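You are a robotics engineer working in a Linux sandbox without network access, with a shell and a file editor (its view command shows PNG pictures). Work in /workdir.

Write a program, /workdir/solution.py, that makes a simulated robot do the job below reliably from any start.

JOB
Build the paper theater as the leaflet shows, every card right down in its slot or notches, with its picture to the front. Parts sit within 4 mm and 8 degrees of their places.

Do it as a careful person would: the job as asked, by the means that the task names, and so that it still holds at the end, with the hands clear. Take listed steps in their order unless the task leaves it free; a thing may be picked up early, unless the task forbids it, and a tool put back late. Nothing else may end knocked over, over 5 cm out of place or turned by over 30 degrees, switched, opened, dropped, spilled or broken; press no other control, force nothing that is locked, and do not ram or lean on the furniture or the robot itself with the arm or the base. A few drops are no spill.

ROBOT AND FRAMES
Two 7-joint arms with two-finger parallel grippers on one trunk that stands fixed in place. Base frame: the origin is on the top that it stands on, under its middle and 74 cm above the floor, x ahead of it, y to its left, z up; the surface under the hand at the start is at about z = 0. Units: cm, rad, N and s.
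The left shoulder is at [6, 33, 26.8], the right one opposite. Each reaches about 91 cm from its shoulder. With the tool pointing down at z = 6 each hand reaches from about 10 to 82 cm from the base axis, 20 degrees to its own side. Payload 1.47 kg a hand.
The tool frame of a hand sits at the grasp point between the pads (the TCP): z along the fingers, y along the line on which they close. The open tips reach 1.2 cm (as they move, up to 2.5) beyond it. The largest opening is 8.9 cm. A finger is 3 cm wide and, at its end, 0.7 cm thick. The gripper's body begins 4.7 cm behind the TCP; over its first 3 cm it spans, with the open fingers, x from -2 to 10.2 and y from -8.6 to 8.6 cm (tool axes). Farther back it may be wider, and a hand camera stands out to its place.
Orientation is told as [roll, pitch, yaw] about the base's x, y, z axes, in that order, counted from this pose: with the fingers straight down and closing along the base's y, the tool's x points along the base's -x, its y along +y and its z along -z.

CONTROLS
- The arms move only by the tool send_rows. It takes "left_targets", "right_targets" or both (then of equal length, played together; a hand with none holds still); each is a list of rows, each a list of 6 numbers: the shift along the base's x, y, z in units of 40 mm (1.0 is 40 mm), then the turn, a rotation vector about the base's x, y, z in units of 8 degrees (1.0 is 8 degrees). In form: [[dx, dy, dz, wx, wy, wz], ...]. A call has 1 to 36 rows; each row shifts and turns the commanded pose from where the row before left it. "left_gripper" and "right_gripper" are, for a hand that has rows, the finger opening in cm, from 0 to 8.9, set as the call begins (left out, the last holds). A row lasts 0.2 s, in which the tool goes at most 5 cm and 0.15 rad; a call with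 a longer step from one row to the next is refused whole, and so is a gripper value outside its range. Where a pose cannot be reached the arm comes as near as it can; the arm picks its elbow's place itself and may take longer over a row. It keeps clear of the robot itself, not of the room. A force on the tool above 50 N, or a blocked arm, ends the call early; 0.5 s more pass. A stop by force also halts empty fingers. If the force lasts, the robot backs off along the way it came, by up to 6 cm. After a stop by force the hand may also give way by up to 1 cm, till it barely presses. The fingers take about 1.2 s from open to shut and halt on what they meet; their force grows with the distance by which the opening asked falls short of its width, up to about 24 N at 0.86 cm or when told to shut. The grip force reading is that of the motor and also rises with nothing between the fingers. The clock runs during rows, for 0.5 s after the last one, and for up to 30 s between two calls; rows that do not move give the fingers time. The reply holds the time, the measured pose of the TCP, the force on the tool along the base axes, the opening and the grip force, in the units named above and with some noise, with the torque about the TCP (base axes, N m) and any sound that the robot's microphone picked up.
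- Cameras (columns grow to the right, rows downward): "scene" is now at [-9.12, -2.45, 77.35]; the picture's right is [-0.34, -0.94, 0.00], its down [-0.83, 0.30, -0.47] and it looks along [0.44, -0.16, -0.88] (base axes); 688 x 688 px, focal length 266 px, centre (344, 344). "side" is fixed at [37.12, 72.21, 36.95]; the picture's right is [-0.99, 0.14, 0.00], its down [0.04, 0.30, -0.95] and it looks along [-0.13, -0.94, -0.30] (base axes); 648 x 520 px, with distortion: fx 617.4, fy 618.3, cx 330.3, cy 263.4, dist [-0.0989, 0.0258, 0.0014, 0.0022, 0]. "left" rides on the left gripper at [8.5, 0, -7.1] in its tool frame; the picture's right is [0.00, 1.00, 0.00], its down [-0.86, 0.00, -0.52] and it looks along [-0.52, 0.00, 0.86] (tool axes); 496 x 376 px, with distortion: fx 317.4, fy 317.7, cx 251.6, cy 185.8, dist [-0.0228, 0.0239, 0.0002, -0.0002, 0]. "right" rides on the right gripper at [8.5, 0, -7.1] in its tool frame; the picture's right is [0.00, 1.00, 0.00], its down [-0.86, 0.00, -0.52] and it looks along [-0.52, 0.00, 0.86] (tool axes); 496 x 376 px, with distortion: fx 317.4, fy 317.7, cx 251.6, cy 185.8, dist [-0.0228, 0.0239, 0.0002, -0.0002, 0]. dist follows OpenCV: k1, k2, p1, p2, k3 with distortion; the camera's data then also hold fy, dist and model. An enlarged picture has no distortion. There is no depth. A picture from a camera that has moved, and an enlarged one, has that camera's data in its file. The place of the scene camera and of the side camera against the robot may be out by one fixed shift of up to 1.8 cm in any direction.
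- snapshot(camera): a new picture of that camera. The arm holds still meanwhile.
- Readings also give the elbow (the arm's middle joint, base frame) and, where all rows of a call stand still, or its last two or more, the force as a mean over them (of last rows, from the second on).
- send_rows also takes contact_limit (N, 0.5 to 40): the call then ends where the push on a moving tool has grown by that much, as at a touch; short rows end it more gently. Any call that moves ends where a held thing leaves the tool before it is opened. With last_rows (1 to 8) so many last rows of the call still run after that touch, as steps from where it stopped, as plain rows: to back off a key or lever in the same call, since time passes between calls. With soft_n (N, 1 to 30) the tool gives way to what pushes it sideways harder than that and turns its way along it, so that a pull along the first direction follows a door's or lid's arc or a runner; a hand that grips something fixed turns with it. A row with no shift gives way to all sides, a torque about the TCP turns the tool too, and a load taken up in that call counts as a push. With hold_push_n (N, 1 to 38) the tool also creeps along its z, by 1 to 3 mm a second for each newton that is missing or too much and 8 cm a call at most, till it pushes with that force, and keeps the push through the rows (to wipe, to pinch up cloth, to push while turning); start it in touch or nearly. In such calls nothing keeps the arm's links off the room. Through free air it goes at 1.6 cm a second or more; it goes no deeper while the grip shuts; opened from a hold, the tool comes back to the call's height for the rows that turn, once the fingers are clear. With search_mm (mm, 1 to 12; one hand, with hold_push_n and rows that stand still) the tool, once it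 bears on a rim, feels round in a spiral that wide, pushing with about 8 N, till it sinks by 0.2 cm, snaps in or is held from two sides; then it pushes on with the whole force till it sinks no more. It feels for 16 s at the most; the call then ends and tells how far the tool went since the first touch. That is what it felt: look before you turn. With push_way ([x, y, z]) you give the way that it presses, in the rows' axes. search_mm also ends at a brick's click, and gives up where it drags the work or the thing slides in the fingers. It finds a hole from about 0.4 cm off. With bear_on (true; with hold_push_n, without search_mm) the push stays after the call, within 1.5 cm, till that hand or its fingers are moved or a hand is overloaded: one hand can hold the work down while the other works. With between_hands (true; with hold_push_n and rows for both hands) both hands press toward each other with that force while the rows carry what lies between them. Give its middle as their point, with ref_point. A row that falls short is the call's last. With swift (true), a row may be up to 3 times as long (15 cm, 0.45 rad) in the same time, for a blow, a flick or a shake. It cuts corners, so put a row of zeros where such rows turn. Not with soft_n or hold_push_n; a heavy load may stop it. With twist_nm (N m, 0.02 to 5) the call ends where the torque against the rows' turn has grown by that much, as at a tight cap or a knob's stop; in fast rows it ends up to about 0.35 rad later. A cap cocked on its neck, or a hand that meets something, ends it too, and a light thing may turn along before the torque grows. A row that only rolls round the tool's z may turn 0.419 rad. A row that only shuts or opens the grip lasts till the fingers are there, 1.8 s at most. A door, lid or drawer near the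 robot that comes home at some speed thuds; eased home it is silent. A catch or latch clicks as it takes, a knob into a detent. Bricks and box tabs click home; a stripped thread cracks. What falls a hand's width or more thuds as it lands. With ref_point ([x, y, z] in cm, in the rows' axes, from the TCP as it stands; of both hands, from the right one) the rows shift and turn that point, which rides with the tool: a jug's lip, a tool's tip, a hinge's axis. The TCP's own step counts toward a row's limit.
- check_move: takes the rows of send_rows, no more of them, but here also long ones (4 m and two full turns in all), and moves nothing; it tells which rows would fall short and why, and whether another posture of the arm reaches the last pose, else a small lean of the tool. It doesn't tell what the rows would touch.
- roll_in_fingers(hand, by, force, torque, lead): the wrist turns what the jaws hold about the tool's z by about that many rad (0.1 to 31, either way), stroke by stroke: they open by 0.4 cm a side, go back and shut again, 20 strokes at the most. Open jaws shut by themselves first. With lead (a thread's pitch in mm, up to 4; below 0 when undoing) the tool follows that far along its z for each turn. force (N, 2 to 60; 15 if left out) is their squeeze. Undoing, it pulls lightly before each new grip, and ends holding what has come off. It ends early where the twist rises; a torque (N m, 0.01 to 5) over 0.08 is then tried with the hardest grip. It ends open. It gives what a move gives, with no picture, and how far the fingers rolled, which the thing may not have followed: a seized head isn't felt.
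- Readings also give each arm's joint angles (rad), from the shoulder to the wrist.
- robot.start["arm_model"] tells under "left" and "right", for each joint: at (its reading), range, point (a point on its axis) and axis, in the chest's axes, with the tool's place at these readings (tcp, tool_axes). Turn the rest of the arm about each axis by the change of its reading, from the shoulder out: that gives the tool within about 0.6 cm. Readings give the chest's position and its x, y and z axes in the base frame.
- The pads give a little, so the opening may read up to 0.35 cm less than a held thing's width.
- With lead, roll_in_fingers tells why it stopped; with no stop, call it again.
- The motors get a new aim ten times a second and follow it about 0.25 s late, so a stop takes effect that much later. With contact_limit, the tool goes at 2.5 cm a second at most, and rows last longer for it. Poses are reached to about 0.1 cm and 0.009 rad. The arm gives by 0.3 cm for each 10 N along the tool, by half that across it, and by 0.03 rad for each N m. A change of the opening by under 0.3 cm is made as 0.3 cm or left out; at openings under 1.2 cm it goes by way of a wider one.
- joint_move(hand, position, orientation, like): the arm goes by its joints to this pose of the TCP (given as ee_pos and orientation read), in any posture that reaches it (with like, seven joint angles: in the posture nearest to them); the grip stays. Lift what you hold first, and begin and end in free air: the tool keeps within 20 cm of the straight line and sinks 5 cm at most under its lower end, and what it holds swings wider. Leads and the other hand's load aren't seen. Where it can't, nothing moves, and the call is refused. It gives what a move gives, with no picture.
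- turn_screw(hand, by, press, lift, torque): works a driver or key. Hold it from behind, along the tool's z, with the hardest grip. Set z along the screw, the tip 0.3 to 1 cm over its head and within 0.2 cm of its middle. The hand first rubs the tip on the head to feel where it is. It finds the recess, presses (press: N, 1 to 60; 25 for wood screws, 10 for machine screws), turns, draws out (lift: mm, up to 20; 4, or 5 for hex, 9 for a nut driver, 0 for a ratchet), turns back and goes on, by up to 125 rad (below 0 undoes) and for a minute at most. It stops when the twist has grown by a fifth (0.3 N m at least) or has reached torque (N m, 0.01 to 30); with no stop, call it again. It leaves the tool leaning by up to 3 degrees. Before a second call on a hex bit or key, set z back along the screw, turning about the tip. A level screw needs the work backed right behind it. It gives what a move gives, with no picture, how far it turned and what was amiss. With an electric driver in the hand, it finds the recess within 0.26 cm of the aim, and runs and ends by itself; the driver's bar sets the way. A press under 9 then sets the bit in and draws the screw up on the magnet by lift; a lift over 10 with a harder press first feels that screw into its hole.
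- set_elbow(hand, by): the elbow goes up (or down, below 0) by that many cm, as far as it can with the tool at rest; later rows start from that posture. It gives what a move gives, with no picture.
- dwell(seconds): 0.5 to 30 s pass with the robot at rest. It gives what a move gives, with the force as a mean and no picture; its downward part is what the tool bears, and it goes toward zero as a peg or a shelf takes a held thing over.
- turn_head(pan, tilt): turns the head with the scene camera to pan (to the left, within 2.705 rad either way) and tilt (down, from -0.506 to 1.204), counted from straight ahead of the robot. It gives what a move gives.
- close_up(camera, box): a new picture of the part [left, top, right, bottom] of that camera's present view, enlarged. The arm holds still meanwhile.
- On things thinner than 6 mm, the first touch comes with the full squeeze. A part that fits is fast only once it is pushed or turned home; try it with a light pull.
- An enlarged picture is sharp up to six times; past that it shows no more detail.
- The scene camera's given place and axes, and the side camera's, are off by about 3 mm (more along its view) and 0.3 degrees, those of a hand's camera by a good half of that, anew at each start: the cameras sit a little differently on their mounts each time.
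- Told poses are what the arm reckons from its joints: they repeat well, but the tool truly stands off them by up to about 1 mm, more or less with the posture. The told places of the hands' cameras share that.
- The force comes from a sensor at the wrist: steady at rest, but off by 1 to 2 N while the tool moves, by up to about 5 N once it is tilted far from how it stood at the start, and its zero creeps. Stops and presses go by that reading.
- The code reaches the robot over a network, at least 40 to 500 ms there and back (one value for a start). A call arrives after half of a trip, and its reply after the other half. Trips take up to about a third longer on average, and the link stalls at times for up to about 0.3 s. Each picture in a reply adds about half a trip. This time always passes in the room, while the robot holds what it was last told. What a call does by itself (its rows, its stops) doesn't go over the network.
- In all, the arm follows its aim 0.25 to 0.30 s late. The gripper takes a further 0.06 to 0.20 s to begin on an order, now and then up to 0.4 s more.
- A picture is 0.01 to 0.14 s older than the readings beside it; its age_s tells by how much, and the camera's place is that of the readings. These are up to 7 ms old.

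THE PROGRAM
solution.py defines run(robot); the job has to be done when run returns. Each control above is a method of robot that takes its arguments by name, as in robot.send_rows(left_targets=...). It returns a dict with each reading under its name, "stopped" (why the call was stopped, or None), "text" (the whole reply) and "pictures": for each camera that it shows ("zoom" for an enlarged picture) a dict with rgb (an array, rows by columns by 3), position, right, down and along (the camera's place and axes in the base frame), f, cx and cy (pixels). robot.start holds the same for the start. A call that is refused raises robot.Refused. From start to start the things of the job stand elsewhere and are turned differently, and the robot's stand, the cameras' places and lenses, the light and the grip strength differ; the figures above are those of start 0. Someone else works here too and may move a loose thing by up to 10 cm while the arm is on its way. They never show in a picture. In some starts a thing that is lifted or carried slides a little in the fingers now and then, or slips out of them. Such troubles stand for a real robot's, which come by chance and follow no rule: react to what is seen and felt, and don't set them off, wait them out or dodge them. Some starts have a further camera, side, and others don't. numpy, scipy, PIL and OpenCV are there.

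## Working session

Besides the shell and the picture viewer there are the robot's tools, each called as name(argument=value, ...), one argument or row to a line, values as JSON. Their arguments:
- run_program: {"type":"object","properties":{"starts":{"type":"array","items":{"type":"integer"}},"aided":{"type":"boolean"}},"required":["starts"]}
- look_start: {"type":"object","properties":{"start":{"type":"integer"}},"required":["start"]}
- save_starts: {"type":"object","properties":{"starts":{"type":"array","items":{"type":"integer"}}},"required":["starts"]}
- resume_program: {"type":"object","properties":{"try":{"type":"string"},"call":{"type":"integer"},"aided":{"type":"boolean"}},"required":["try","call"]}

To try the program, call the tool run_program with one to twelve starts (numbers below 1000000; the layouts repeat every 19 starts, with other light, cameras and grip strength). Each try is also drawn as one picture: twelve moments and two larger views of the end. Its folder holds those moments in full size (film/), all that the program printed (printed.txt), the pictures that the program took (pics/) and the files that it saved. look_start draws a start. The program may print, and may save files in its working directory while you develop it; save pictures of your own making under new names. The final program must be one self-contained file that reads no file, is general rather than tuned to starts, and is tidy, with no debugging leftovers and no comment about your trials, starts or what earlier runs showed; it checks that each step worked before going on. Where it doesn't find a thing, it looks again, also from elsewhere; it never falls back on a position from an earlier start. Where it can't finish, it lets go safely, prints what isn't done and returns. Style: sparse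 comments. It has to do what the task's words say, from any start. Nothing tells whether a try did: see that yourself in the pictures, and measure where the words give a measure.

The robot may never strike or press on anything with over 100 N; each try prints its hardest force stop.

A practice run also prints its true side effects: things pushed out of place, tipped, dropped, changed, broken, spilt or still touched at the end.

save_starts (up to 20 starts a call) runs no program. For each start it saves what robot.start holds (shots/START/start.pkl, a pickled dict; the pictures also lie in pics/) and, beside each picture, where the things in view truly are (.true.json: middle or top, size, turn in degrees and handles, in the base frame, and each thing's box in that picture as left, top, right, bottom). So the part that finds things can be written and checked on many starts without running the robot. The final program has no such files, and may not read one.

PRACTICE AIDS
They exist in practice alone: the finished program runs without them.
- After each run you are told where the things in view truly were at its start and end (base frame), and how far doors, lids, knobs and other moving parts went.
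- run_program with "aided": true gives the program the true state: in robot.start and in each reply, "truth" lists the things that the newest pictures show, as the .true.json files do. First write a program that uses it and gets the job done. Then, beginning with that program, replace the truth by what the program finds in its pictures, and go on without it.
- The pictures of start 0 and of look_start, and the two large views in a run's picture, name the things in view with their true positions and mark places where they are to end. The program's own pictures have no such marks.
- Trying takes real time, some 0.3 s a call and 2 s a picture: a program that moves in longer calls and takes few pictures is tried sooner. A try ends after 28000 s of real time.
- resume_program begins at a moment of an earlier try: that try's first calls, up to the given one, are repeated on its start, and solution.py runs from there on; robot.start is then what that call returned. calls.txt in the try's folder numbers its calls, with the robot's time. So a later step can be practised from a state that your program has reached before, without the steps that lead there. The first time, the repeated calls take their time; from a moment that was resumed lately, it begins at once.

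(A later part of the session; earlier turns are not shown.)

```bash
cd /workdir && ls && wc -l src/* && cat src/e_job.py
```

```text
bak
dev
pics
runs
shots
solution.py
src
start0
   306 src/a_kit.py
   344 src/b_arm.py
   280 src/c_vision.py
   267 src/c_vision2.py
   310 src/c_vision3.py
   117 src/d_rig.py
   633 src/e_job.py
  2257 total


# ---------------------------------------------------------------- getting about

class Mover:
    """Moves the arms, one at a time, and keeps track of the card that one of them carries."""

    def __init__(self, robot):
        self.rig = Rig(robot)
        self.base, self.holders, self.cards = make_kit()
        self.boards = [self.base, *self.holders]
        self.planner = Planner(robot.start, self.base, self.cards)
        self.hand, self.card, self.hold = None, None, None
        self.trail = []

    def load(self, hand):
        """Points of the card that a hand carries, in its tool frame."""
        if self.card is not None and hand == self.hand:
            return apply(self.hold, self.card.points[::5])
        return None

    def note_place(self, card, pose):
        self.trail = [apply(pose, card.centre) * (1, 1, 0), *self.trail[:1]]

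    def check_grip(self):
        self.note_place(self.card, self.rig.tool(self.hand) @ self.hold)
        if self.rig.opening(self.hand) < 0.12:
            self.card.berth, self.card = None, None
            raise Trouble("the card has slipped out of the fingers")

    def clear_upward(self, hand):
        """Lifts a hand, and what it holds, above the cards."""
        lowest = self.planner.gaps(hand, self.rig.joints(hand)[None], self.load(hand))[2][0]
        if lowest < CRUISE - 2:
            self.rig.rise(hand, CRUISE - lowest)

    def swing(self, hand, posture, halvings=2):
        """Goes by the joints; a refused move is halved, and in the end gone in a straight line."""
        pose = self.planner.arms[hand].tool_poses(posture[None])[0]
        try:
            return self.rig.swing(hand, pose, posture)
        except Trouble:
            if not halvings:
                return self.rig.line(hand, [pose])
            return all(self.swing(hand, q, halvings - 1) for q in ((self.rig.joints(hand) + posture) / 2, posture))

    def travel(self, hand, posture):
        if np.abs(self.rig.joints(hand) - posture).max() < 0.03:
            return
        self.clear_upward(hand)
        load = self.load(hand)
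        for q in self.planner.route(hand, self.rig.joints(hand), posture, knuckles(self.rig.opening(hand)) if load is None else load):
            arrived = self.swing(hand, q)
            if load is not None:
                self.check_grip()
            if not (arrived or self.rig.felt_a_drop() and self.swing(hand, q)):
                raise OutOfReach(f"the {hand} arm was stopped on its way")

    def park(self, *hands):
        for hand in hands:
            if np.abs(self.rig.joints(hand) - PARKED).max() > 0.3:
                self.travel(hand, PARKED)

    def go(self, hand, station):
        self.park(other_hand(hand))
        self.travel(hand, station.posture)

    def descend(self, hand, pose, plumb=0.4):
        """Goes down to a pose in what should be free air; the last stretch is plumb, which settles the arm."""
        for _ in range(2):
            if self.rig.line(hand, [shift(z=plumb) @ pose, pose], 0.5, 5, rest=1):
                return
            self.rig.rise(hand, 0.5)
        raise Trouble("the hand met something on its way down")


# ---------------------------------------------------------------- looking

TABLE = ((30, -5), (24, 58))
# Bearings from which to look for a fallen card, and how sure of its pose one must be to stop after them.
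HUNT_ROUNDS = (((90, 270), 1.3), ((0, 180), 1.05), ((45, 135, 270), 0.9), ((90, 225, 315), 0.75))


class Surveyor(Mover):
    """Finds the boards, the cameras' errors and fallen cards."""

    def __init__(self, robot):
        super().__init__(robot)
        self.mount_error = {hand: np.eye(4) for hand in HANDS}
        self.head_error = {hand: np.eye(4) for hand in HANDS}
        self.overview = None

    def standing(self):
        return [card for card in self.cards if card.berth]

    def cards_on(self, board):
        return [(card, card.berth.local) for card in self.standing() if card.berth.board is board]

    def own_view(self, hand):
        """A hand camera's picture, without what the fingers and their card hide."""
        view, tool = self.rig.snapshot(hand), self.rig.tool(hand)
        view.pose = view.pose @ self.mount_error[hand]
        solids = hand_solids(tool, self.rig.opening(hand), 14)
        if self.load(hand) is not None:
            solids += card_solids(self.card, tool @ self.hold, lean=0)
        return view.behind(solids)

    def head_view(self, points, hand):
        """An enlarged picture from the head, placed as a hand's readings have it."""
        view = self.rig.close_up(apply(inverse(self.head_error[hand]), points))
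        view.pose = self.head_error[hand] @ view.pose
        return view

    def search(self, view, board):
        """Looks for a board in a picture: anywhere at first, later round its last place."""
        last, cards = board.pose, self.cards_on(board)
        fits = []
        for guess in board_guesses(view, board, *(TABLE if last is None else (last[:2, 3], (13, 13))), 3):
            for _ in range(3):
                guess = guess @ turn(z=np.pi)
                if last is not None and abs(wrap(yaw_of(guess) - yaw_of(last))) > 1.2:
                    continue
                fit = fit_board(view, board, guess, cards, 2)
                guess = levelled(fit.pose) if fit.quality > 0.65 else guess
                if fit.quality > 0.65 and fit.count > 70 and (last is not None or self.is_known_by_its_cards(view, fit, cards)):
                    fits.append(fit)
        if fits:
            best = max(fits, key=lambda fit: fit.quality + fit.count / 500)
            board.pose, board.just_found = levelled(best.pose), True
        return bool(fits)

    @staticmethod
    def is_known_by_its_cards(view, fit, cards):
        if not cards:
            return fit.quality > 0.8
        card, local = max(cards, key=lambda item: item[0].height)
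        share, in_sight = tint_share(view, card, fit.pose @ local)
        return share > 0.45 and in_sight > 0.7

    def lookouts(self, near):
        """Pictures of the table, from the head and then from the hands."""
        for x, y in near:
            yield self.head_view(corners((x - 24, x + 24, y - 30, y + 30, 0, 2)), HANDS[0])
        for x, y in near:
            for hand in sorted(HANDS, key=lambda hand: -y * self.planner.arms[hand].side):
                poses = [shift(x, y, 36) @ turn(z=yaw) @ shift(-12) @ TOOL_DOWN for yaw in np.radians([0, 60, -60, 180])]
                try:
                    self.go(hand, self.planner.best_station(hand, poses))
                except OutOfReach:
                    continue
                if self.load(hand) is None:
                    self.rig.fingers(hand, WIDE_OPEN)
                yield self.own_view(hand)

    def find(self, *boards):
        self.park(*HANDS)
        near = [board.pose[:2, 3] for board in boards if board.pose is not None]
        missing = list(boards)
        for view in self.lookouts(near or [(30, -5), (30, 25), (28, -38)]):
            missing = [board for board in missing if not self.search(view, board)]
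            if not missing:
                return
        raise Trouble(f"the {missing[0].name} was not found")

    def find_again(self, board):
        """A board that turns out to have stayed put keeps its pose, even if the next looks at it are poor."""
        last = board.pose
        self.find(board)
        if are_close(last, board.pose, 0.4, 0.025):
            board.pose, board.vouched_for = last, True

    def check_boards(self):
        """Looks from the head whether the boards still stand where they did."""
        self.park(*HANDS)
        view = self.head_view(np.vstack([apply(board.pose, corners((-11, 11, -9, 9, 0, 0))) for board in self.boards]), HANDS[0])
        view = view.behind([corners(np.repeat(sphere[:3], 2) + np.tile([-1, 1], 3) * sphere[3])
                            for arm in self.planner.arms.values() for sphere in arm.spheres(PARKED[None])[0]])
        for board in self.boards:
            if fit_board(view, board, board.pose, self.cards_on(board), 0).quality < 0.55:
                with contextlib.suppress(Trouble):
                    self.find_again(board)

    def look(self, hand, board):
        """Takes a board's pose anew from the hand above it."""
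        view, last = self.own_view(hand), board.pose
        for reach in (0, 1.5):
            fit = fit_board(view, board, last, self.cards_on(board), reach)
            if fit.quality > (0.7 if board.just_found or not reach else 0.85) and fit.count > 10:
                board.pose, board.just_found = levelled(fit.pose), False
                return
        if not board.vouched_for:
            raise Moved(board)

    def calibrate_mount(self, hand):
        """Turns the hand above the bare base, which shows how its camera truly sits."""
        base = self.base
        x, y = base.pose[:2, 3]
        poses = [shift(max(x, 20), y, 22) @ turn(z=yaw) @ TOOL_DOWN for yaw in np.radians([0, 90, 180, 270])]
        posture = self.planner.best_station(hand, poses).posture
        self.park(other_hand(hand))
        self.rig.fingers(hand, WIDE_OPEN)
        views = []
        for roll in (-2.3, -0.77, 0.77, 2.3):
            self.travel(hand, np.r_[posture[:6], roll])
            self.rig.pause(hand)
            views.append(self.own_view(hand))
        for view in views[::-1]:
            fits = [fit_board(view, base, base.pose @ turn(z=yaw), [], 3) for yaw in (0, np.pi)]
            error, fit = camera_fix(views, base, levelled(max(fits, key=lambda fit: fit.quality).pose))
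            if fit.quality > 0.8:
                self.mount_error[hand], base.pose = self.mount_error[hand] @ error, fit.pose
                return
        raise Moved(base)

    def base_from_head(self):
        """Where the head camera, as it is told to sit, sees the bare base."""
        self.park(*HANDS)
        view = self.rig.close_up(apply(self.base.pose, corners((-14, 14, -11, 11, 0, 2))))
        fit = fit_board(view, self.base, self.base.pose, [], 3)
        for _ in range(3):
            fit = refine(view, fit.pose, board_edges(self.base, view.eye(fit.pose)), WOOD, (1, 1, 1, 1e-3, 1e-3, 0.01))
        if fit.quality < 0.7:
            raise Moved(self.base)
        return fit.pose

    def calibrate(self, hand):
        """Ties a hand's camera and the head camera to that hand's readings."""
        before = self.base_from_head()
        self.calibrate_mount(hand)
        after = self.base_from_head()
        if norm(after[:2, 3] - before[:2, 3]) > 0.3 or norm(rotvec(inverse(before) @ after)) > 0.02:
            raise Moved(self.base)
        self.head_error[hand] = self.base.pose @ inverse(after)
        return True

    def sighting(self, view, middle, viewer=None):
        spheres = [MAST_SPHERES]
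        for hand, arm in self.planner.arms.items():
            spheres.append(arm.spheres(self.rig.joints(hand)[None])[0, (arm.links < 6) | (hand != viewer)])
        return Sighting(view, self.boards, self.standing(), np.vstack(spheres) + (0, 0, 0, 1.2), middle)

    def survey(self):
        """Takes the view of the whole table, by which other things are later told from a fallen card."""
        self.find(*self.holders)
        self.overview = self.sighting(self.head_view(corners((-10, 55, -55, 50, 0, 0)), HANDS[0]), np.array([25, 0, 0]))
        return True

    def hand_sightings(self, hand, aim, bearings):
        """Sightings of a place along bearings that count from the slots of the nearest board."""
        yaw = yaw_of(min(self.boards, key=lambda board: norm(board.pose[:3, 3] - aim)).pose)
        self.rig.fingers(hand, WIDE_OPEN)
        for bearing in bearings:
            station = self.planner.view_station(hand, aim, yaw + deg(bearing))
            if station.posture is not None:
                with contextlib.suppress(OutOfReach):
                    self.go(hand, station)
                    self.rig.pause(hand)
                    yield self.sighting(self.own_view(hand), aim, hand)

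    def hunt(self, card, middle, doubted):
        """Looks round a place from ever more sides; gives how sure it is, the card's pose and the sightings."""
        hunt, aim = Hunt(card, middle, self.boards, self.overview), middle
        hand = min(HANDS, key=lambda hand: norm(self.planner.arms[hand].points[0] - middle))
        self.park(*HANDS)
        hunt.add(self.sighting(self.head_view(middle + corners((-22, 22, -22, 22, 0, 0)), hand), middle))
        for bearings, wanted in HUNT_ROUNDS:
            for sighting in self.hand_sightings(hand, aim * (1, 1, 0) + (0, 0, 2), bearings):
                hunt.add(sighting)
            pose, rank, lead = hunt.verdict(self.standing(), doubted)
            sureness, centre = rank + min(lead, 0.4), apply(pose, card.centre)
            if sureness > wanted and norm((centre - aim)[:2]) < 10 and len(hunt.sightings) > 1:
                break
            aim = centre if sureness > 0.7 else middle
        return sureness, pose, hunt.sightings

    def locate(self, card, doubted):
        """Hunts for a card where it was last held, then before that, then all over the table."""
        places = self.trail + [np.array([x, y, 0.0]) for x, y in ((14, 0), (30, 25), (30, -28), (40, 0))]
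        self.check_boards()
        results = []
        for count, middle in enumerate(places):
            results.append(self.hunt(card, middle, doubted))
            sureness, pose, sightings = max(results, key=lambda result: result[0])
            if sureness > max(0.8 - 0.07 * count, 0.55):
                return pose, sightings
        raise GivenUp(f"the {card.name} has dropped and was not found")


# ---------------------------------------------------------------- the job

SEATED = 0.3
ATTEMPTS = 30
SLOT_TRIES = [(0, 0), (0, 0.13), (0, -0.13), (0.25, 0.06), (-0.25, -0.06), (0, 0.26), (0, -0.26)]
NOTCH_TRIES = [(0, 0), (0.25, 0), (-0.25, 0), (0, 0.25), (0, -0.25)]


class Record:
    """What has been tried with the card at hand."""

    def __init__(self):
        self.plans, self.tools, self.poses = [], [], []
        self.misses = self.presses = 0
        self.origin = None


class Builder(Surveyor):
    """Takes each card to its place."""

    def __init__(self, robot):
        super().__init__(robot)
        self.plan, self.tried = None, Record()

    def shut_on(self, card, hand, hold, opening):
        """Shuts the fingers; tells whether they hold a card."""
        self.rig.fingers(hand, 0)
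        if not 0.12 < self.rig.opening(hand) < 0.7:
            self.rig.fingers(hand, opening)
            return False
        self.hand, self.card, self.hold, self.tried.misses = hand, card, hold, 0
        return True

    def lift(self, gently):
        self.rig.rise(self.hand, gently, 0.4)
        self.check_grip()
        self.card.berth = None
        self.clear_upward(self.hand)
        self.check_grip()

    def pick(self, card):
        self.plan = plan = self.planner.plan(card, self.tried.plans)
        hand, berth = plan.hand, card.berth
        self.rig.fingers(hand, pick_opening(card))
        self.go(hand, plan.pick)
        self.look(hand, berth.board)
        self.tried.origin, self.trail = berth, []
        self.note_place(card, berth.pose)
        fingers_in = card.height - apply(inverse(plan.hold), corners(hand_boxes(0)[0]))[:, 2].min()
        try:
            self.descend(hand, berth.pose @ shift(z=fingers_in + 1) @ inverse(plan.hold))
            self.look(hand, berth.board)
            self.descend(hand, berth.pose @ inverse(plan.hold), fingers_in + 0.6)
            if not self.shut_on(card, hand, plan.hold, pick_opening(card)):
                raise Trouble("the fingers did not close on the card")
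        except (Moved, OutOfReach):
            raise
        except Trouble:
            self.tried.plans.append(plan)
            card.berth = None
            raise
        self.lift(berth.depth + 0.7)

    def fit_held(self, view, tool):
        """Fits the held card, which may have slid; a fallen one may also face the other way."""
        card, fits = self.card, []
        guesses = [(np.eye(4), 0.7, 0.08)] + [(shift(z=down) @ turn(y=angle), 1.6, 0.2)
                                              for down in (0, 1.2) for angle in (0, 0.3, -0.3)]
        for hold in [self.hold] if card.facing_known else [self.hold, self.hold @ turn(z=np.pi)]:
            tries = []
            for guess, reach, swing in guesses:
                tries.append(fit_card(view, card, tool @ guess @ hold, reach, swing))
                if tries[-1].quality > 0.93:
                    break
            fits.append(max(tries, key=lambda fit: fit.quality))
        if card.facing_known:
            return fits[0]
        return max(fits, key=lambda fit: fit.quality + 0.2 * (shows_a_picture(view, card, fit.pose) == (view.eye(fit.pose)[1] < 0)))

    def show(self):
        """Holds the card up to the head camera, if need be both ways round, to see how it sits in the fingers."""
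        hand, card = self.hand, self.card
        ends = [self.rig.joints(hand)] + ([self.plan.landing.station.posture] if self.plan.landing.berth else [])
        for show in sorted(self.planner.show_stations(hand, self.load(hand)), key=lambda show: norm(show.posture - ends).sum()):
            self.go(hand, show)
            self.rig.pause(hand)
            self.check_grip()
            tool = self.rig.tool(hand)
            around = corners((-card.half_width - 3, card.half_width + 3, 0, 0, -3.5, card.height + 2))
            fit = self.fit_held(self.head_view(apply(tool @ self.hold, around), hand).behind(hand_solids(tool, 0.3)), tool)
            if fit.quality > 0.75:
                self.hold = inverse(tool) @ (self.unbiased(tool, fit.pose) if card.facing_known else fit.pose)
                card.facing_known = True
                return
        raise Trouble("the head camera does not make out the card in the fingers")

    def unbiased(self, tool, seen):
        """A card does not rise or creep level in the fingers: where it seems to, the head camera's place is corrected."""
        off = inverse(tool @ self.plan.hold) @ seen
        aside, _, rise = off[:3, 3]
        if self.tried.poses or max(abs(aside), abs(rise)) > 0.35 or norm(rotvec(off)) > 0.012:
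            return seen
        correction = shift(*-seen[:3, :3] @ (0.6 * aside, 0, max(rise, 0)))
        self.head_error[self.hand] = correction @ self.head_error[self.hand]
        return correction @ seen

    def tool_for(self, pose):
        return pose @ inverse(self.hold)

    def height_above(self, pose):
        """How far the held card is above a pose."""
        return (inverse(pose) @ self.rig.tool(self.hand) @ self.hold)[2, 3]

    def slant(self, berth):
        """How a card leans as it enters: a long foot goes in by one corner, and the slot guides the rest."""
        if not berth.is_slot or self.card.half_foot < 5:
            return np.eye(4)
        corner = math.copysign(self.card.half_foot, apply(inverse(self.hold), (1, 0, 0))[0])
        return shift(corner) @ turn(y=0.4 / corner) @ shift(-corner)

    def feed_in(self, berth, goal, early):
        """Pushes the card to a goal; where it lands on a rim, lifts it and tries a little aside."""
        hand, slant, rim = self.hand, self.slant(berth), berth.depth - early
        for aside in SLOT_TRIES if berth.is_slot else NOTCH_TRIES:
            def at(height, lean=np.eye(4)):
                return self.tool_for(goal @ shift(*aside, height) @ lean)

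            if slant[2, 3]:
                self.rig.line(hand, [at(rim + 0.6, slant), at(rim - 0.55, slant)], 0.12, 3.5)
                if self.height_above(goal @ slant) < rim - 0.3:
                    self.rig.line(hand, [at(max(rim - 1, 0)), at(0 if early else -0.3)], 0.12, 8)
            else:
                self.rig.line(hand, [at(rim + 0.6), at(0 if early else -0.3)], 0.12, 8)
            self.check_grip()
            above = self.height_above(goal)
            if above < min(0.7, rim - 0.3):
                return above
            self.rig.rise(hand, max(rim + 0.9 + slant[2, 3] - above, 0.5), 0.5)
            if above > rim + slant[2, 3] + 0.45:
                raise Trouble("the card has slid in the fingers")
        raise Trouble("the card does not go in")

    def place(self, landing):
        hand, card, berth, release = self.hand, self.card, landing.berth, landing.release
        self.go(hand, landing.station)
        self.rig.pause(hand)
        self.check_grip()
        self.look(hand, berth.board)
        early = release[2, 3]
        self.descend(hand, self.tool_for(berth.pose @ release @ shift(z=berth.depth - early + 1.2) @ self.slant(berth)))
        self.look(hand, berth.board)
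        above = early + self.feed_in(berth, berth.pose @ release, early)
        self.rig.fingers(hand, RELEASE_OPENING)
        pushed_squarely = abs(inverse(self.hold)[0, 3]) < 5
        card.berth, card.home, self.card = berth, berth in card.seats and abs(above) < 0.25 and pushed_squarely, None
        self.rig.rise(hand, 3, 0.6)
        self.clear_upward(hand)

    def press_home(self, card):
        """Presses on a card's top with shut fingertips, and feels whether it is right down."""
        hand, hold, station = self.planner.press_plan(card, {hand: self.rig.joints(hand) for hand in HANDS})
        self.rig.fingers(hand, 0)
        self.go(hand, station)
        self.look(hand, self.base)
        self.tried.presses += 1
        touching = card.berth.pose @ inverse(hold)
        self.rig.line(hand, [shift(z=card.berth.depth + 0.6) @ touching], 0.5, 5, rest=1)
        for force in (4, 10):
            self.rig.line(hand, [shift(z=-0.6) @ touching], 0.12, force)
            above = self.rig.tool(hand)[2, 3] - touching[2, 3]
            if above < 0.2:
                break
        self.rig.rise(hand, 2, 0.6)
        self.clear_upward(hand)
        if abs(above) > SEATED:
            self.note_place(card, card.berth.pose)
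            card.berth = None
            raise Trouble("the card is not right down in its place")
        card.home = True
        return above

    def lay_down(self):
        """Lays the held card flat on the table."""
        hand, terrain = self.hand, Terrain(self.boards, self.standing(), [self.overview])
        station = laying_station(self.planner, terrain, self.card, hand, self.hold)
        self.go(hand, station)
        self.rig.line(hand, [station.low], 0.5, 4)
        self.check_grip()
        self.rig.fingers(hand, 3)
        self.card = None
        self.rig.line(hand, [self.rig.aim[hand] @ shift(z=-7)], 1)
        self.clear_upward(hand)

    def put_down(self, card):
        """Sets the held card in its seat; if it does not go in as it is held, in a holder, or else on the table."""
        misses = self.tried.misses
        landing = self.planner.landing(card, self.hand, self.hold, card.seats if misses < 2 else [], card.rests if misses < 4 else [])
        if landing.berth is not self.plan.landing.berth:
            self.tried.plans.append(self.plan)
        if landing.berth:
            self.place(landing)
        else:
            self.lay_down()

    def berth_at(self, card, pose):
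        """The seat or the holder's slot in which a card stands upright at this pose, if any."""
        for seat in card.seats:
            if card.mismatch(pose, seat.pose) < (1.2 if self.tried.presses < 2 else 0.35) and self.tried.presses < 4:
                return seat
        origin = self.tried.origin
        for holder in self.holders:
            local = inverse(holder.pose) @ pose
            for _, v, _ in holder.slots:
                places = [shift(local[0, 3], v, 0.5) @ turn(z=yaw) for yaw in (0, np.pi)]
                for place in sorted(places, key=lambda place: place[0, 0] * -origin.local[0, 0]):
                    if card.mismatch(local, place) < 0.4 + 0.04 * card.height:
                        return Berth(holder, place, origin.depth)
        return None

    def seize(self, card, grasp):
        """Moves the open fingers over the edge of a fallen card, and lifts it."""
        self.plan = plan = grasp.plan
        hand = plan.hand
        self.tried.tools.append((hand, grasp.tool))
        self.rig.fingers(hand, grasp.opening)
        self.go(hand, plan.pick)
        self.descend(hand, plan.pick.low)
        if not self.rig.line(hand, [grasp.tool], 0.3, 4):
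            self.rig.aim[hand] = self.rig.tool(hand)
            self.rig.line(hand, [self.rig.aim[hand] @ shift(z=-0.12)])
        short = (inverse(self.rig.tool(hand)) @ grasp.tool)[2, 3]
        if not self.shut_on(card, hand, shift(z=short) @ plan.hold, grasp.opening):
            self.rig.line(hand, [plan.pick.low], 0.5)
            raise Trouble("the fingers did not close on the fallen card")
        self.lift(4)

    def drag(self, slide):
        """Slides a lying card along under the fingertips."""
        hand, first = slide.hand, slide.tools[0]
        self.tried.tools.append((hand, first))
        self.rig.fingers(hand, slide.opening)
        self.go(hand, slide.station)
        self.descend(hand, shift(z=2) @ first)
        self.rig.line(hand, [shift(z=-1.5) @ first], 0.2, 6)
        level = shift(z=self.rig.aim[hand][2, 3] - first[2, 3])
        self.rig.wipe(hand, level @ slide.tools[1:], 12)
        self.rig.rise(hand, 2, 0.5)
        self.clear_upward(hand)

    def recover(self, card):
        """Finds a lost card, and takes it up or gets it to where it can be taken."""
        pose, sightings = self.locate(card, self.tried.poses)
        self.tried.poses.append(pose)
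        self.trail = []
        self.note_place(card, pose)
        card.berth = self.berth_at(card, pose)
        if card.berth:
            card.facing_known &= card.berth in card.seats or are_close(card.berth.pose, self.tried.origin.pose, 3, 0.1)
            return
        card.facing_known = False
        terrain = Terrain(self.boards, self.standing(), [self.overview, *sightings], apply(pose, card.fine))
        salvage = Salvage(self.planner, card, pose, terrain, self.tried.tools)
        grasp = salvage.grasp()
        is_easy = grasp.plan and grasp.plan.landing.berth and grasp.cost - grasp.plan.landing.cost < 11
        slide = None if is_easy else salvage.slide()
        if slide:
            self.drag(slide)
            self.note_place(card, slide.motion @ pose)
        elif grasp.plan:
            self.seize(card, grasp)
        else:
            raise Trouble("no hand gets at the fallen card")

    def advance(self, card):
        """Takes a card a stage nearer home from wherever it has got to; tells whether it is there."""
        if self.card is None and card.berth is None:
            self.recover(card)
        elif self.card is None and card.berth in card.seats:
            self.press_home(card)
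        else:
            try:
                if self.card is None:
                    self.pick(card)
                if self.tried.misses < 5:
                    self.show()
                self.put_down(card)
            except Moved:
                raise
            except Trouble as trouble:
                self.tried.misses += 1
                if isinstance(trouble, OutOfReach):
                    self.tried.plans.append(self.plan)
                raise
        return card.home

    def persist(self, step, *arguments):
        """Repeats a step until it tells that it is through."""
        last, moved = "it took too many attempts", None
        for _ in range(ATTEMPTS):
            try:
                for board in self.boards:
                    board.vouched_for = False
                if moved:
                    self.find_again(moved)
                    moved = None
                if step(*arguments):
                    return
            except Moved as trouble:
                moved = trouble.board
            except Trouble as trouble:
                last = str(trouble)
        raise GivenUp(last)

    def prepare(self):
        self.park(*HANDS)
        self.rig.face_the_table()
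        self.find(*self.boards)
        for hand in HANDS:
            self.persist(self.calibrate, hand)
        self.persist(self.survey)

    def build(self):
        self.prepare()
        for card in self.cards:
            self.tried = Record()
            self.persist(self.advance, card)

    def withdraw(self):
        """Lays down any card that is still held, and takes the hands away."""
        if self.card is not None:
            with contextlib.suppress(Trouble):
                self.lay_down()
        for hand in HANDS:
            with contextlib.suppress(Trouble):
                self.park(hand)


def run(robot):
    builder = Builder(robot)
    try:
        builder.build()
    except (Trouble, GivenUp) as trouble:
        missing = ", ".join(card.name for card in builder.cards if not card.home)
        print(f"Not finished, because {trouble}. Not in place: {missing}.")
    builder.withdraw()
```

```bash
cd /workdir && cat src/a_kit.py
```

```text
"""Builds the paper theater card by card, in the leaflet's order.

Lengths are in cm, angles in rad, poses are 4 x 4 matrices in the robot's base frame.
A card's or board's own frame has x to the right (seen from the front), y to the back
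and z up, with the origin under its middle.
"""
import contextlib
import copy
import functools
import itertools
import math
from collections import namedtuple

import cv2
import numpy as np
from scipy.ndimage import gaussian_filter, gaussian_filter1d, maximum_filter1d, uniform_filter
from scipy.sparse import csr_matrix
from scipy.sparse.csgraph import dijkstra
from scipy.spatial import KDTree
from scipy.spatial.transform import Rotation

HANDS = ("left", "right")
deg = math.radians


class Trouble(Exception):
    """A step did not work out."""


class GivenUp(Exception):
    """The job cannot be finished."""


class OutOfReach(Trouble):
    """An arm cannot get to a pose."""


class Moved(Trouble):
    """A board is not where it was last seen."""

    def __init__(self, board):
        super().__init__(f"the {board.name} is not where it was")
        self.board = board


# ---------------------------------------------------------------- geometry

def shift(x=0.0, y=0.0, z=0.0):
    pose = np.eye(4)
    pose[:3, 3] = x, y, z
    return pose


def turn(x=0.0, y=0.0, z=0.0):
    pose = np.eye(4)
    pose[:3, :3] = cv2.Rodrigues(np.array([x, y, z], float))[0]
    return pose


def nudge(move):
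    return shift(*move[:3]) @ turn(*move[3:])


def planar(x, y, yaw):
    return shift(x, y) @ turn(z=yaw)


def yaw_of(pose):
    return math.atan2(pose[1, 0], pose[0, 0])


def levelled(pose):
    return planar(*pose[:2, 3], yaw_of(pose))


def wrap(angle):
    return (angle + np.pi) % (2 * np.pi) - np.pi


def are_close(pose, other, distance, angle):
    off = inverse(pose) @ other
    return norm(off[:3, 3]) < distance and norm(rotvec(off)) < angle


def apply(pose, points):
    return np.asarray(points, float) @ pose[:3, :3].T + pose[:3, 3]


def inverse(pose):
    return np.linalg.inv(pose)


def rotvec(matrix):
    return Rotation.from_matrix(matrix[..., :3, :3]).as_rotvec()


def norm(vectors):
    return np.linalg.norm(vectors, axis=-1)


def upright(outline, y=0.0):
    outline = np.asarray(outline, float)
    return np.insert(outline, 1, y, axis=-1)


def corners(box):
    return np.array([[x, y, z] for x in box[0:2] for y in box[2:4] for z in box[4:6]])


# ---------------------------------------------------------------- the kit

HALF_THICK = 0.15
TAB = 1.5


def mirrored(half):
    return half + [(-u, z) for u, z in half[::-1] if u]


def tab(half_width):
    return [(half_width - 0.2, 0), (half_width, 0.2), (half_width, TAB)]


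def notch(u, edge, depth, funnel):
    """A funnelled notch, counter-clockwise; depth is below 0 in a top edge."""
    way = np.sign(depth)
    side = [(0.18 + funnel, edge), (0.18, edge + way * funnel), (0.18, edge + depth)]
    return [(u - way * du, z) for du, z in side] + [(u + way * du, z) for du, z in side[::-1]]


def arc(u, z, a, b, start, end, count):
    return [(u + a * math.cos(t), z + b * math.sin(t))
            for t in np.radians(np.linspace(start, end, count))]


def tall_outline(half_tab):
    return mirrored(tab(half_tab) + [(9.5, TAB), (9.5, 14)] + notch(8, 14, -1.2, 0.3))


def hill_outline():
    crest = [(u, 6.7 + 0.8 * math.sin(math.pi * (u + 1.4) / 7.6)) for u in np.linspace(8.8, -8.8, 17)]
    foot = tab(7) + [(8.8, TAB)]
    return foot + crest + [(-u, z) for u, z in foot[::-1]]


def fence_outline():
    half = tab(6) + [(8, TAB), (8, 2.1)]
    for u in np.arange(7.5, 0, -1.25):
        half += [(u + 0.31, 2.1), (u + 0.31, 3.3), (u, 3.7), (u - 0.31, 3.3), (u - 0.31, 2.1)]
    return mirrored(half + [(0.31, 2.1), (0.31, 3.3), (0, 3.7)])


def hanger_outline(bar, ornaments):
    below = []
    for u, shape in ornaments:
        below += [(u - 0.25, bar)] + [(u + du, z) for du, z in shape] + [(u + 0.25, bar)]
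    return (notch(-8, bar, 0.5, 0.3) + below + notch(8, bar, 0.5, 0.3)
            + [(9.5, bar), (9.5, bar + 1.8), (-9.5, bar + 1.8), (-9.5, bar)])


ARCH_WINDOW = arc(0, 9.2, 7.4, 3.05, 180, 0, 15) + [(7.4, 2.35), (-7.4, 2.35)]
STAR = [(-0.25, 1.7), (-0.35, 1.5), (-1.14, 1.37), (-0.63, 0.77), (-0.7, 0), (0, 0.3),
        (0.7, 0), (0.63, 0.77), (1.14, 1.37), (0.35, 1.5), (0.25, 1.7)]
MOON = arc(0, 1.4, 1.4, 1.4, 100, 440, 18)
CLOUD = (arc(0, 1.2, 1.1, 1.1, 103, 160, 4) + arc(-1.1, 0.8, 0.8, 0.8, 90, 270, 7)
         + arc(1.2, 0.7, 0.7, 0.7, -90, 90, 7) + arc(0, 1.2, 1.1, 1.1, 12, 77, 4))
PINE = mirrored(tab(1.2) + [(1.4, TAB), (1.4, 1.9), (0.5, 1.9), (0.5, 2.5), (2.7, 2.5), (1.4, 4.3),
                            (2.2, 4.3), (1.03, 6.1), (1.6, 6.1), (0, 9.3)])
COTTAGE = mirrored(tab(2) + [(2.5, TAB), (2.5, 4.5), (3.1, 4.5), (1.9, 6.9)])
COTTAGE[7:7] = [(1.5, 6.9), (1.5, 7.7), (0.85, 7.7), (0.85, 6.9)]
HEDGEHOG = (tab(1.7) + [(2.7, TAB), (3.25, 1.8), (2.95, 2.27), (3.38, 2.72), (2.95, 3.1), (3.25, 3.55),
                        (2.7, 3.77), (2.8, 4.3), (2.2, 4.4), (2.2, 4.95), (1.3, 5.2), (0.3, 5.4),
                        (-0.7, 5.1), (-1.7, 4.3), (-3.6, 3.25), (-3.6, 2.95), (-2.4, 2.1), (-2.4, TAB)]
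            + [(-u, z) for u, z in tab(1.7)[::-1]])
TOADSTOOL = mirrored(tab(0.9) + [(1.1, TAB), (0.65, 4.1)] + arc(0, 4.1, 2.1, 2.2, 0, 82, 7))
RAIL = mirrored(notch(6, 0, 1.0, 0.4) + [(7.5, 0), (7.5, 3.4)] + notch(2.4, 3.4, -0.9, 0.28))

Grip = namedtuple("Grip", "u z lean cost")


class Board:
    """The theater's base or a card holder: a slotted block; a slot is (u, v, half length)."""

    def __init__(self, name, half_depth, top, slots):
        self.name = name
        self.half_size = (10.5, half_depth)
        self.top = top
        self.slots = slots
        self.pose = None
        self.just_found = self.vouched_for = False


class Berth:
    """Where a card stands on a board, and how deep it goes in there."""

    def __init__(self, board, local, depth):
        self.board, self.local, self.depth = board, local, depth
        self.is_slot = local[2, 3] < board.top

    @property
    def pose(self):
        return self.board.pose @ self.local


class Card:
    """A part of the kit: its shape, its berths in the holders and in the theater, and where it is now."""

    def __init__(self, name, hue, outline, rests, seats, grips, releases=(np.eye(4),), window=None):
        self.name, self.hue, self.rests, self.seats = name, hue, rests, seats
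        self.grips, self.releases = grips, releases
        self.berth, self.home, self.facing_known = rests[0], False, True
        self.is_like_wood = 15 < hue < 50
        self.loops = [np.array(loop, float) for loop in (outline, window) if loop]
        u, z = self.loops[0].T
        self.height, self.half_width = z.max(), np.abs(u).max()
        self.crown, self.half_foot = u[z > self.height - 0.005].mean(), np.abs(u[z < 0.05]).max()
        self.mask = mask = np.zeros((150, 200), np.uint8)
        cv2.fillPoly(mask, [np.round(loop * 10 + (100, 0)).astype(np.int32) for loop in self.loops], 1)
        self.inside, self.fine = (upright(np.argwhere(mask[::step, ::step].T) * step / 10 - (10, 0)) for step in (6, 2))
        self.centre = self.fine.mean(0)
        self.points = np.vstack([self.inside, upright(outline_samples(self.loops, 0.6)[0]), upright(self.loops[0])])
        self.tree = KDTree(self.fine)
        self.strips = []
        for row in range(0, 150, 5):
            ends = np.flatnonzero(np.diff(np.r_[0, mask[row:row + 5].any(0), 0])) / 10 - 10.05
            self.strips += [(a, b, row / 10, min(row / 10 + 0.5, self.height)) for a, b in ends.reshape(-1, 2)]

    def mismatch(self, pose, other):
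        """How far the card at one pose sticks out of itself at another."""
        return self.tree.query(apply(inverse(other) @ pose, self.points))[0].max()


def outline_samples(loops, step, margin=0.0):
    """Evenly spread points on counter-clockwise loops, and the outward normals there."""
    points, normals = [], []
    for loop in loops:
        loop = np.asarray(loop, float)
        for a, b in zip(loop, np.roll(loop, -1, 0)):
            length = norm(b - a)
            if length > 2 * margin + 0.05:
                along = (b - a) / length
                count = max(1, round((length - 2 * margin) / step))
                for s in margin + (np.arange(count) + 0.5) * (length - 2 * margin) / count:
                    points.append(a + s * along)
                    normals.append((along[1], -along[0]))
    return np.array(points), np.array(normals)


def top_grips(z, places=(0,), lowest=0.0, cost=0.0):
    """Finger tips at height z of the card, upright or leaning in the card's plane."""
    return [Grip(u - 0.8 * math.sin(lean), max(z, lowest + 1.55 * abs(math.sin(lean))), lean,
                 cost + 0.25 * abs(u - places[0]) + 2.7 * abs(lean))
            for u in places for lean in np.radians([0, 15, -15, 28, -28, 40, -40])]


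def end_grips(height_left, height_right):
    """Leaning grips at a card's ends, which keep the knuckles beside a taller neighbour."""
    return [Grip(side * u, z, side * deg(lean), cost)
            for u, lean, cost in ((8.3, 36, 0), (7.8, 45, 0.5), (8.5, 30, 0.35))
            for side, z in ((-1, height_left), (1, height_right))]


def part_way(depth, tilt):
    """Where the night sky leaves the knuckles no room, a card is let go part way in, tilted forward."""
    return shift(z=TAB) @ turn(x=deg(tilt)) @ shift(z=-depth)


def make_kit():
    """The base, the two holders, and the cards in the leaflet's order."""
    base = Board("theater base", 7.6, 2.2, [(0, 6, 8.17), (0, 3.6, 7.17), (-4.6, 1.2, 1.37), (3.4, 1.2, 2.17),
                                            (-1.2, -1.2, 1.87), (5.6, -1.2, 1.07), (0, -3.6, 6.17), (0, -6, 7.67)])
    rows = [(0, v, 9.97) for v in (-7.2, -3.6, 0, 3.6, 7.2)]
    one, two = (Board(f"holder of the {tallest}", 8.8, 1.8, rows) for tallest in ("night sky", "stage arch"))

    def packed(holder, u, v):
        return [Berth(holder, shift(u, v, 0.5) @ turn(z=yaw), 1.3) for yaw in (0, np.pi)]

    def slot(u, v):
        return [Berth(base, shift(u, v, 0.7), TAB)]

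    def across(u):
        return [Berth(base, shift(u, 0, 12.5) @ turn(z=deg(yaw)), 2.2) for yaw in (90, -90)]

    def hung(v, z):
        return [Berth(base, shift(0, v, z), 1.4)]

    rail_grips = top_grips(1.7, (0, 4.4, -4.4), 1.6)
    return base, (one, two), [
        Card("night sky", 228, tall_outline(8), packed(one, 0, 7.2), slot(0, 6),
             top_grips(8.8) + top_grips(11.3, cost=4)),
        Card("hill", 165, hill_outline(), packed(two, 0, 3.6) + packed(one, 0, 7.2), slot(0, 3.6),
             end_grips(4.1, 3.7) + top_grips(6.7, (2.4,), cost=1), (np.eye(4), part_way(0.45, 7))),
        Card("pine tree", 125, PINE, packed(one, 5.2, 0), slot(-4.6, 1.2), top_grips(7.5), [part_way(0.8, 2)]),
        Card("cottage", 25, COTTAGE, packed(two, 4, -3.6), slot(3.4, 1.2), top_grips(5.4), [part_way(0.55, 5)]),
        Card("hedgehog", 22, HEDGEHOG, packed(one, -4.2, 0), slot(-1.2, -1.2), top_grips(3.2, (0.5,))),
        Card("toadstool", 10, TOADSTOOL, packed(two, -5, -3.6), slot(5.6, -1.2), top_grips(4.1)),
        Card("fence", 95, fence_outline(), packed(one, 0, -7.2), slot(0, -3.6), top_grips(1.85, (0, 3.75, -3.75), 1.8)),
        Card("stage arch", 345, tall_outline(7.5), packed(two, 0, 7.2), slot(0, -6),
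             top_grips(10.3) + top_grips(11.6, cost=4), window=ARCH_WINDOW),
        Card("left rail", 32, RAIL, packed(two, 0, -7.2), across(-8), rail_grips),
        Card("right rail", 32, RAIL, packed(one, 0, -3.6), across(8), rail_grips),
        Card("moon hanger", 48, hanger_outline(5.2, ((-2.6, STAR), (3, MOON))), packed(one, 0, 3.6),
             hung(2.4, 9.3), top_grips(3.4)),
        Card("cloud hanger", 262, hanger_outline(3.9, ((-4.8, CLOUD), (4.8, CLOUD))), packed(two, 0, 0),
             hung(-2.4, 10.6), top_grips(2.1, lowest=1.8)),
    ]
```

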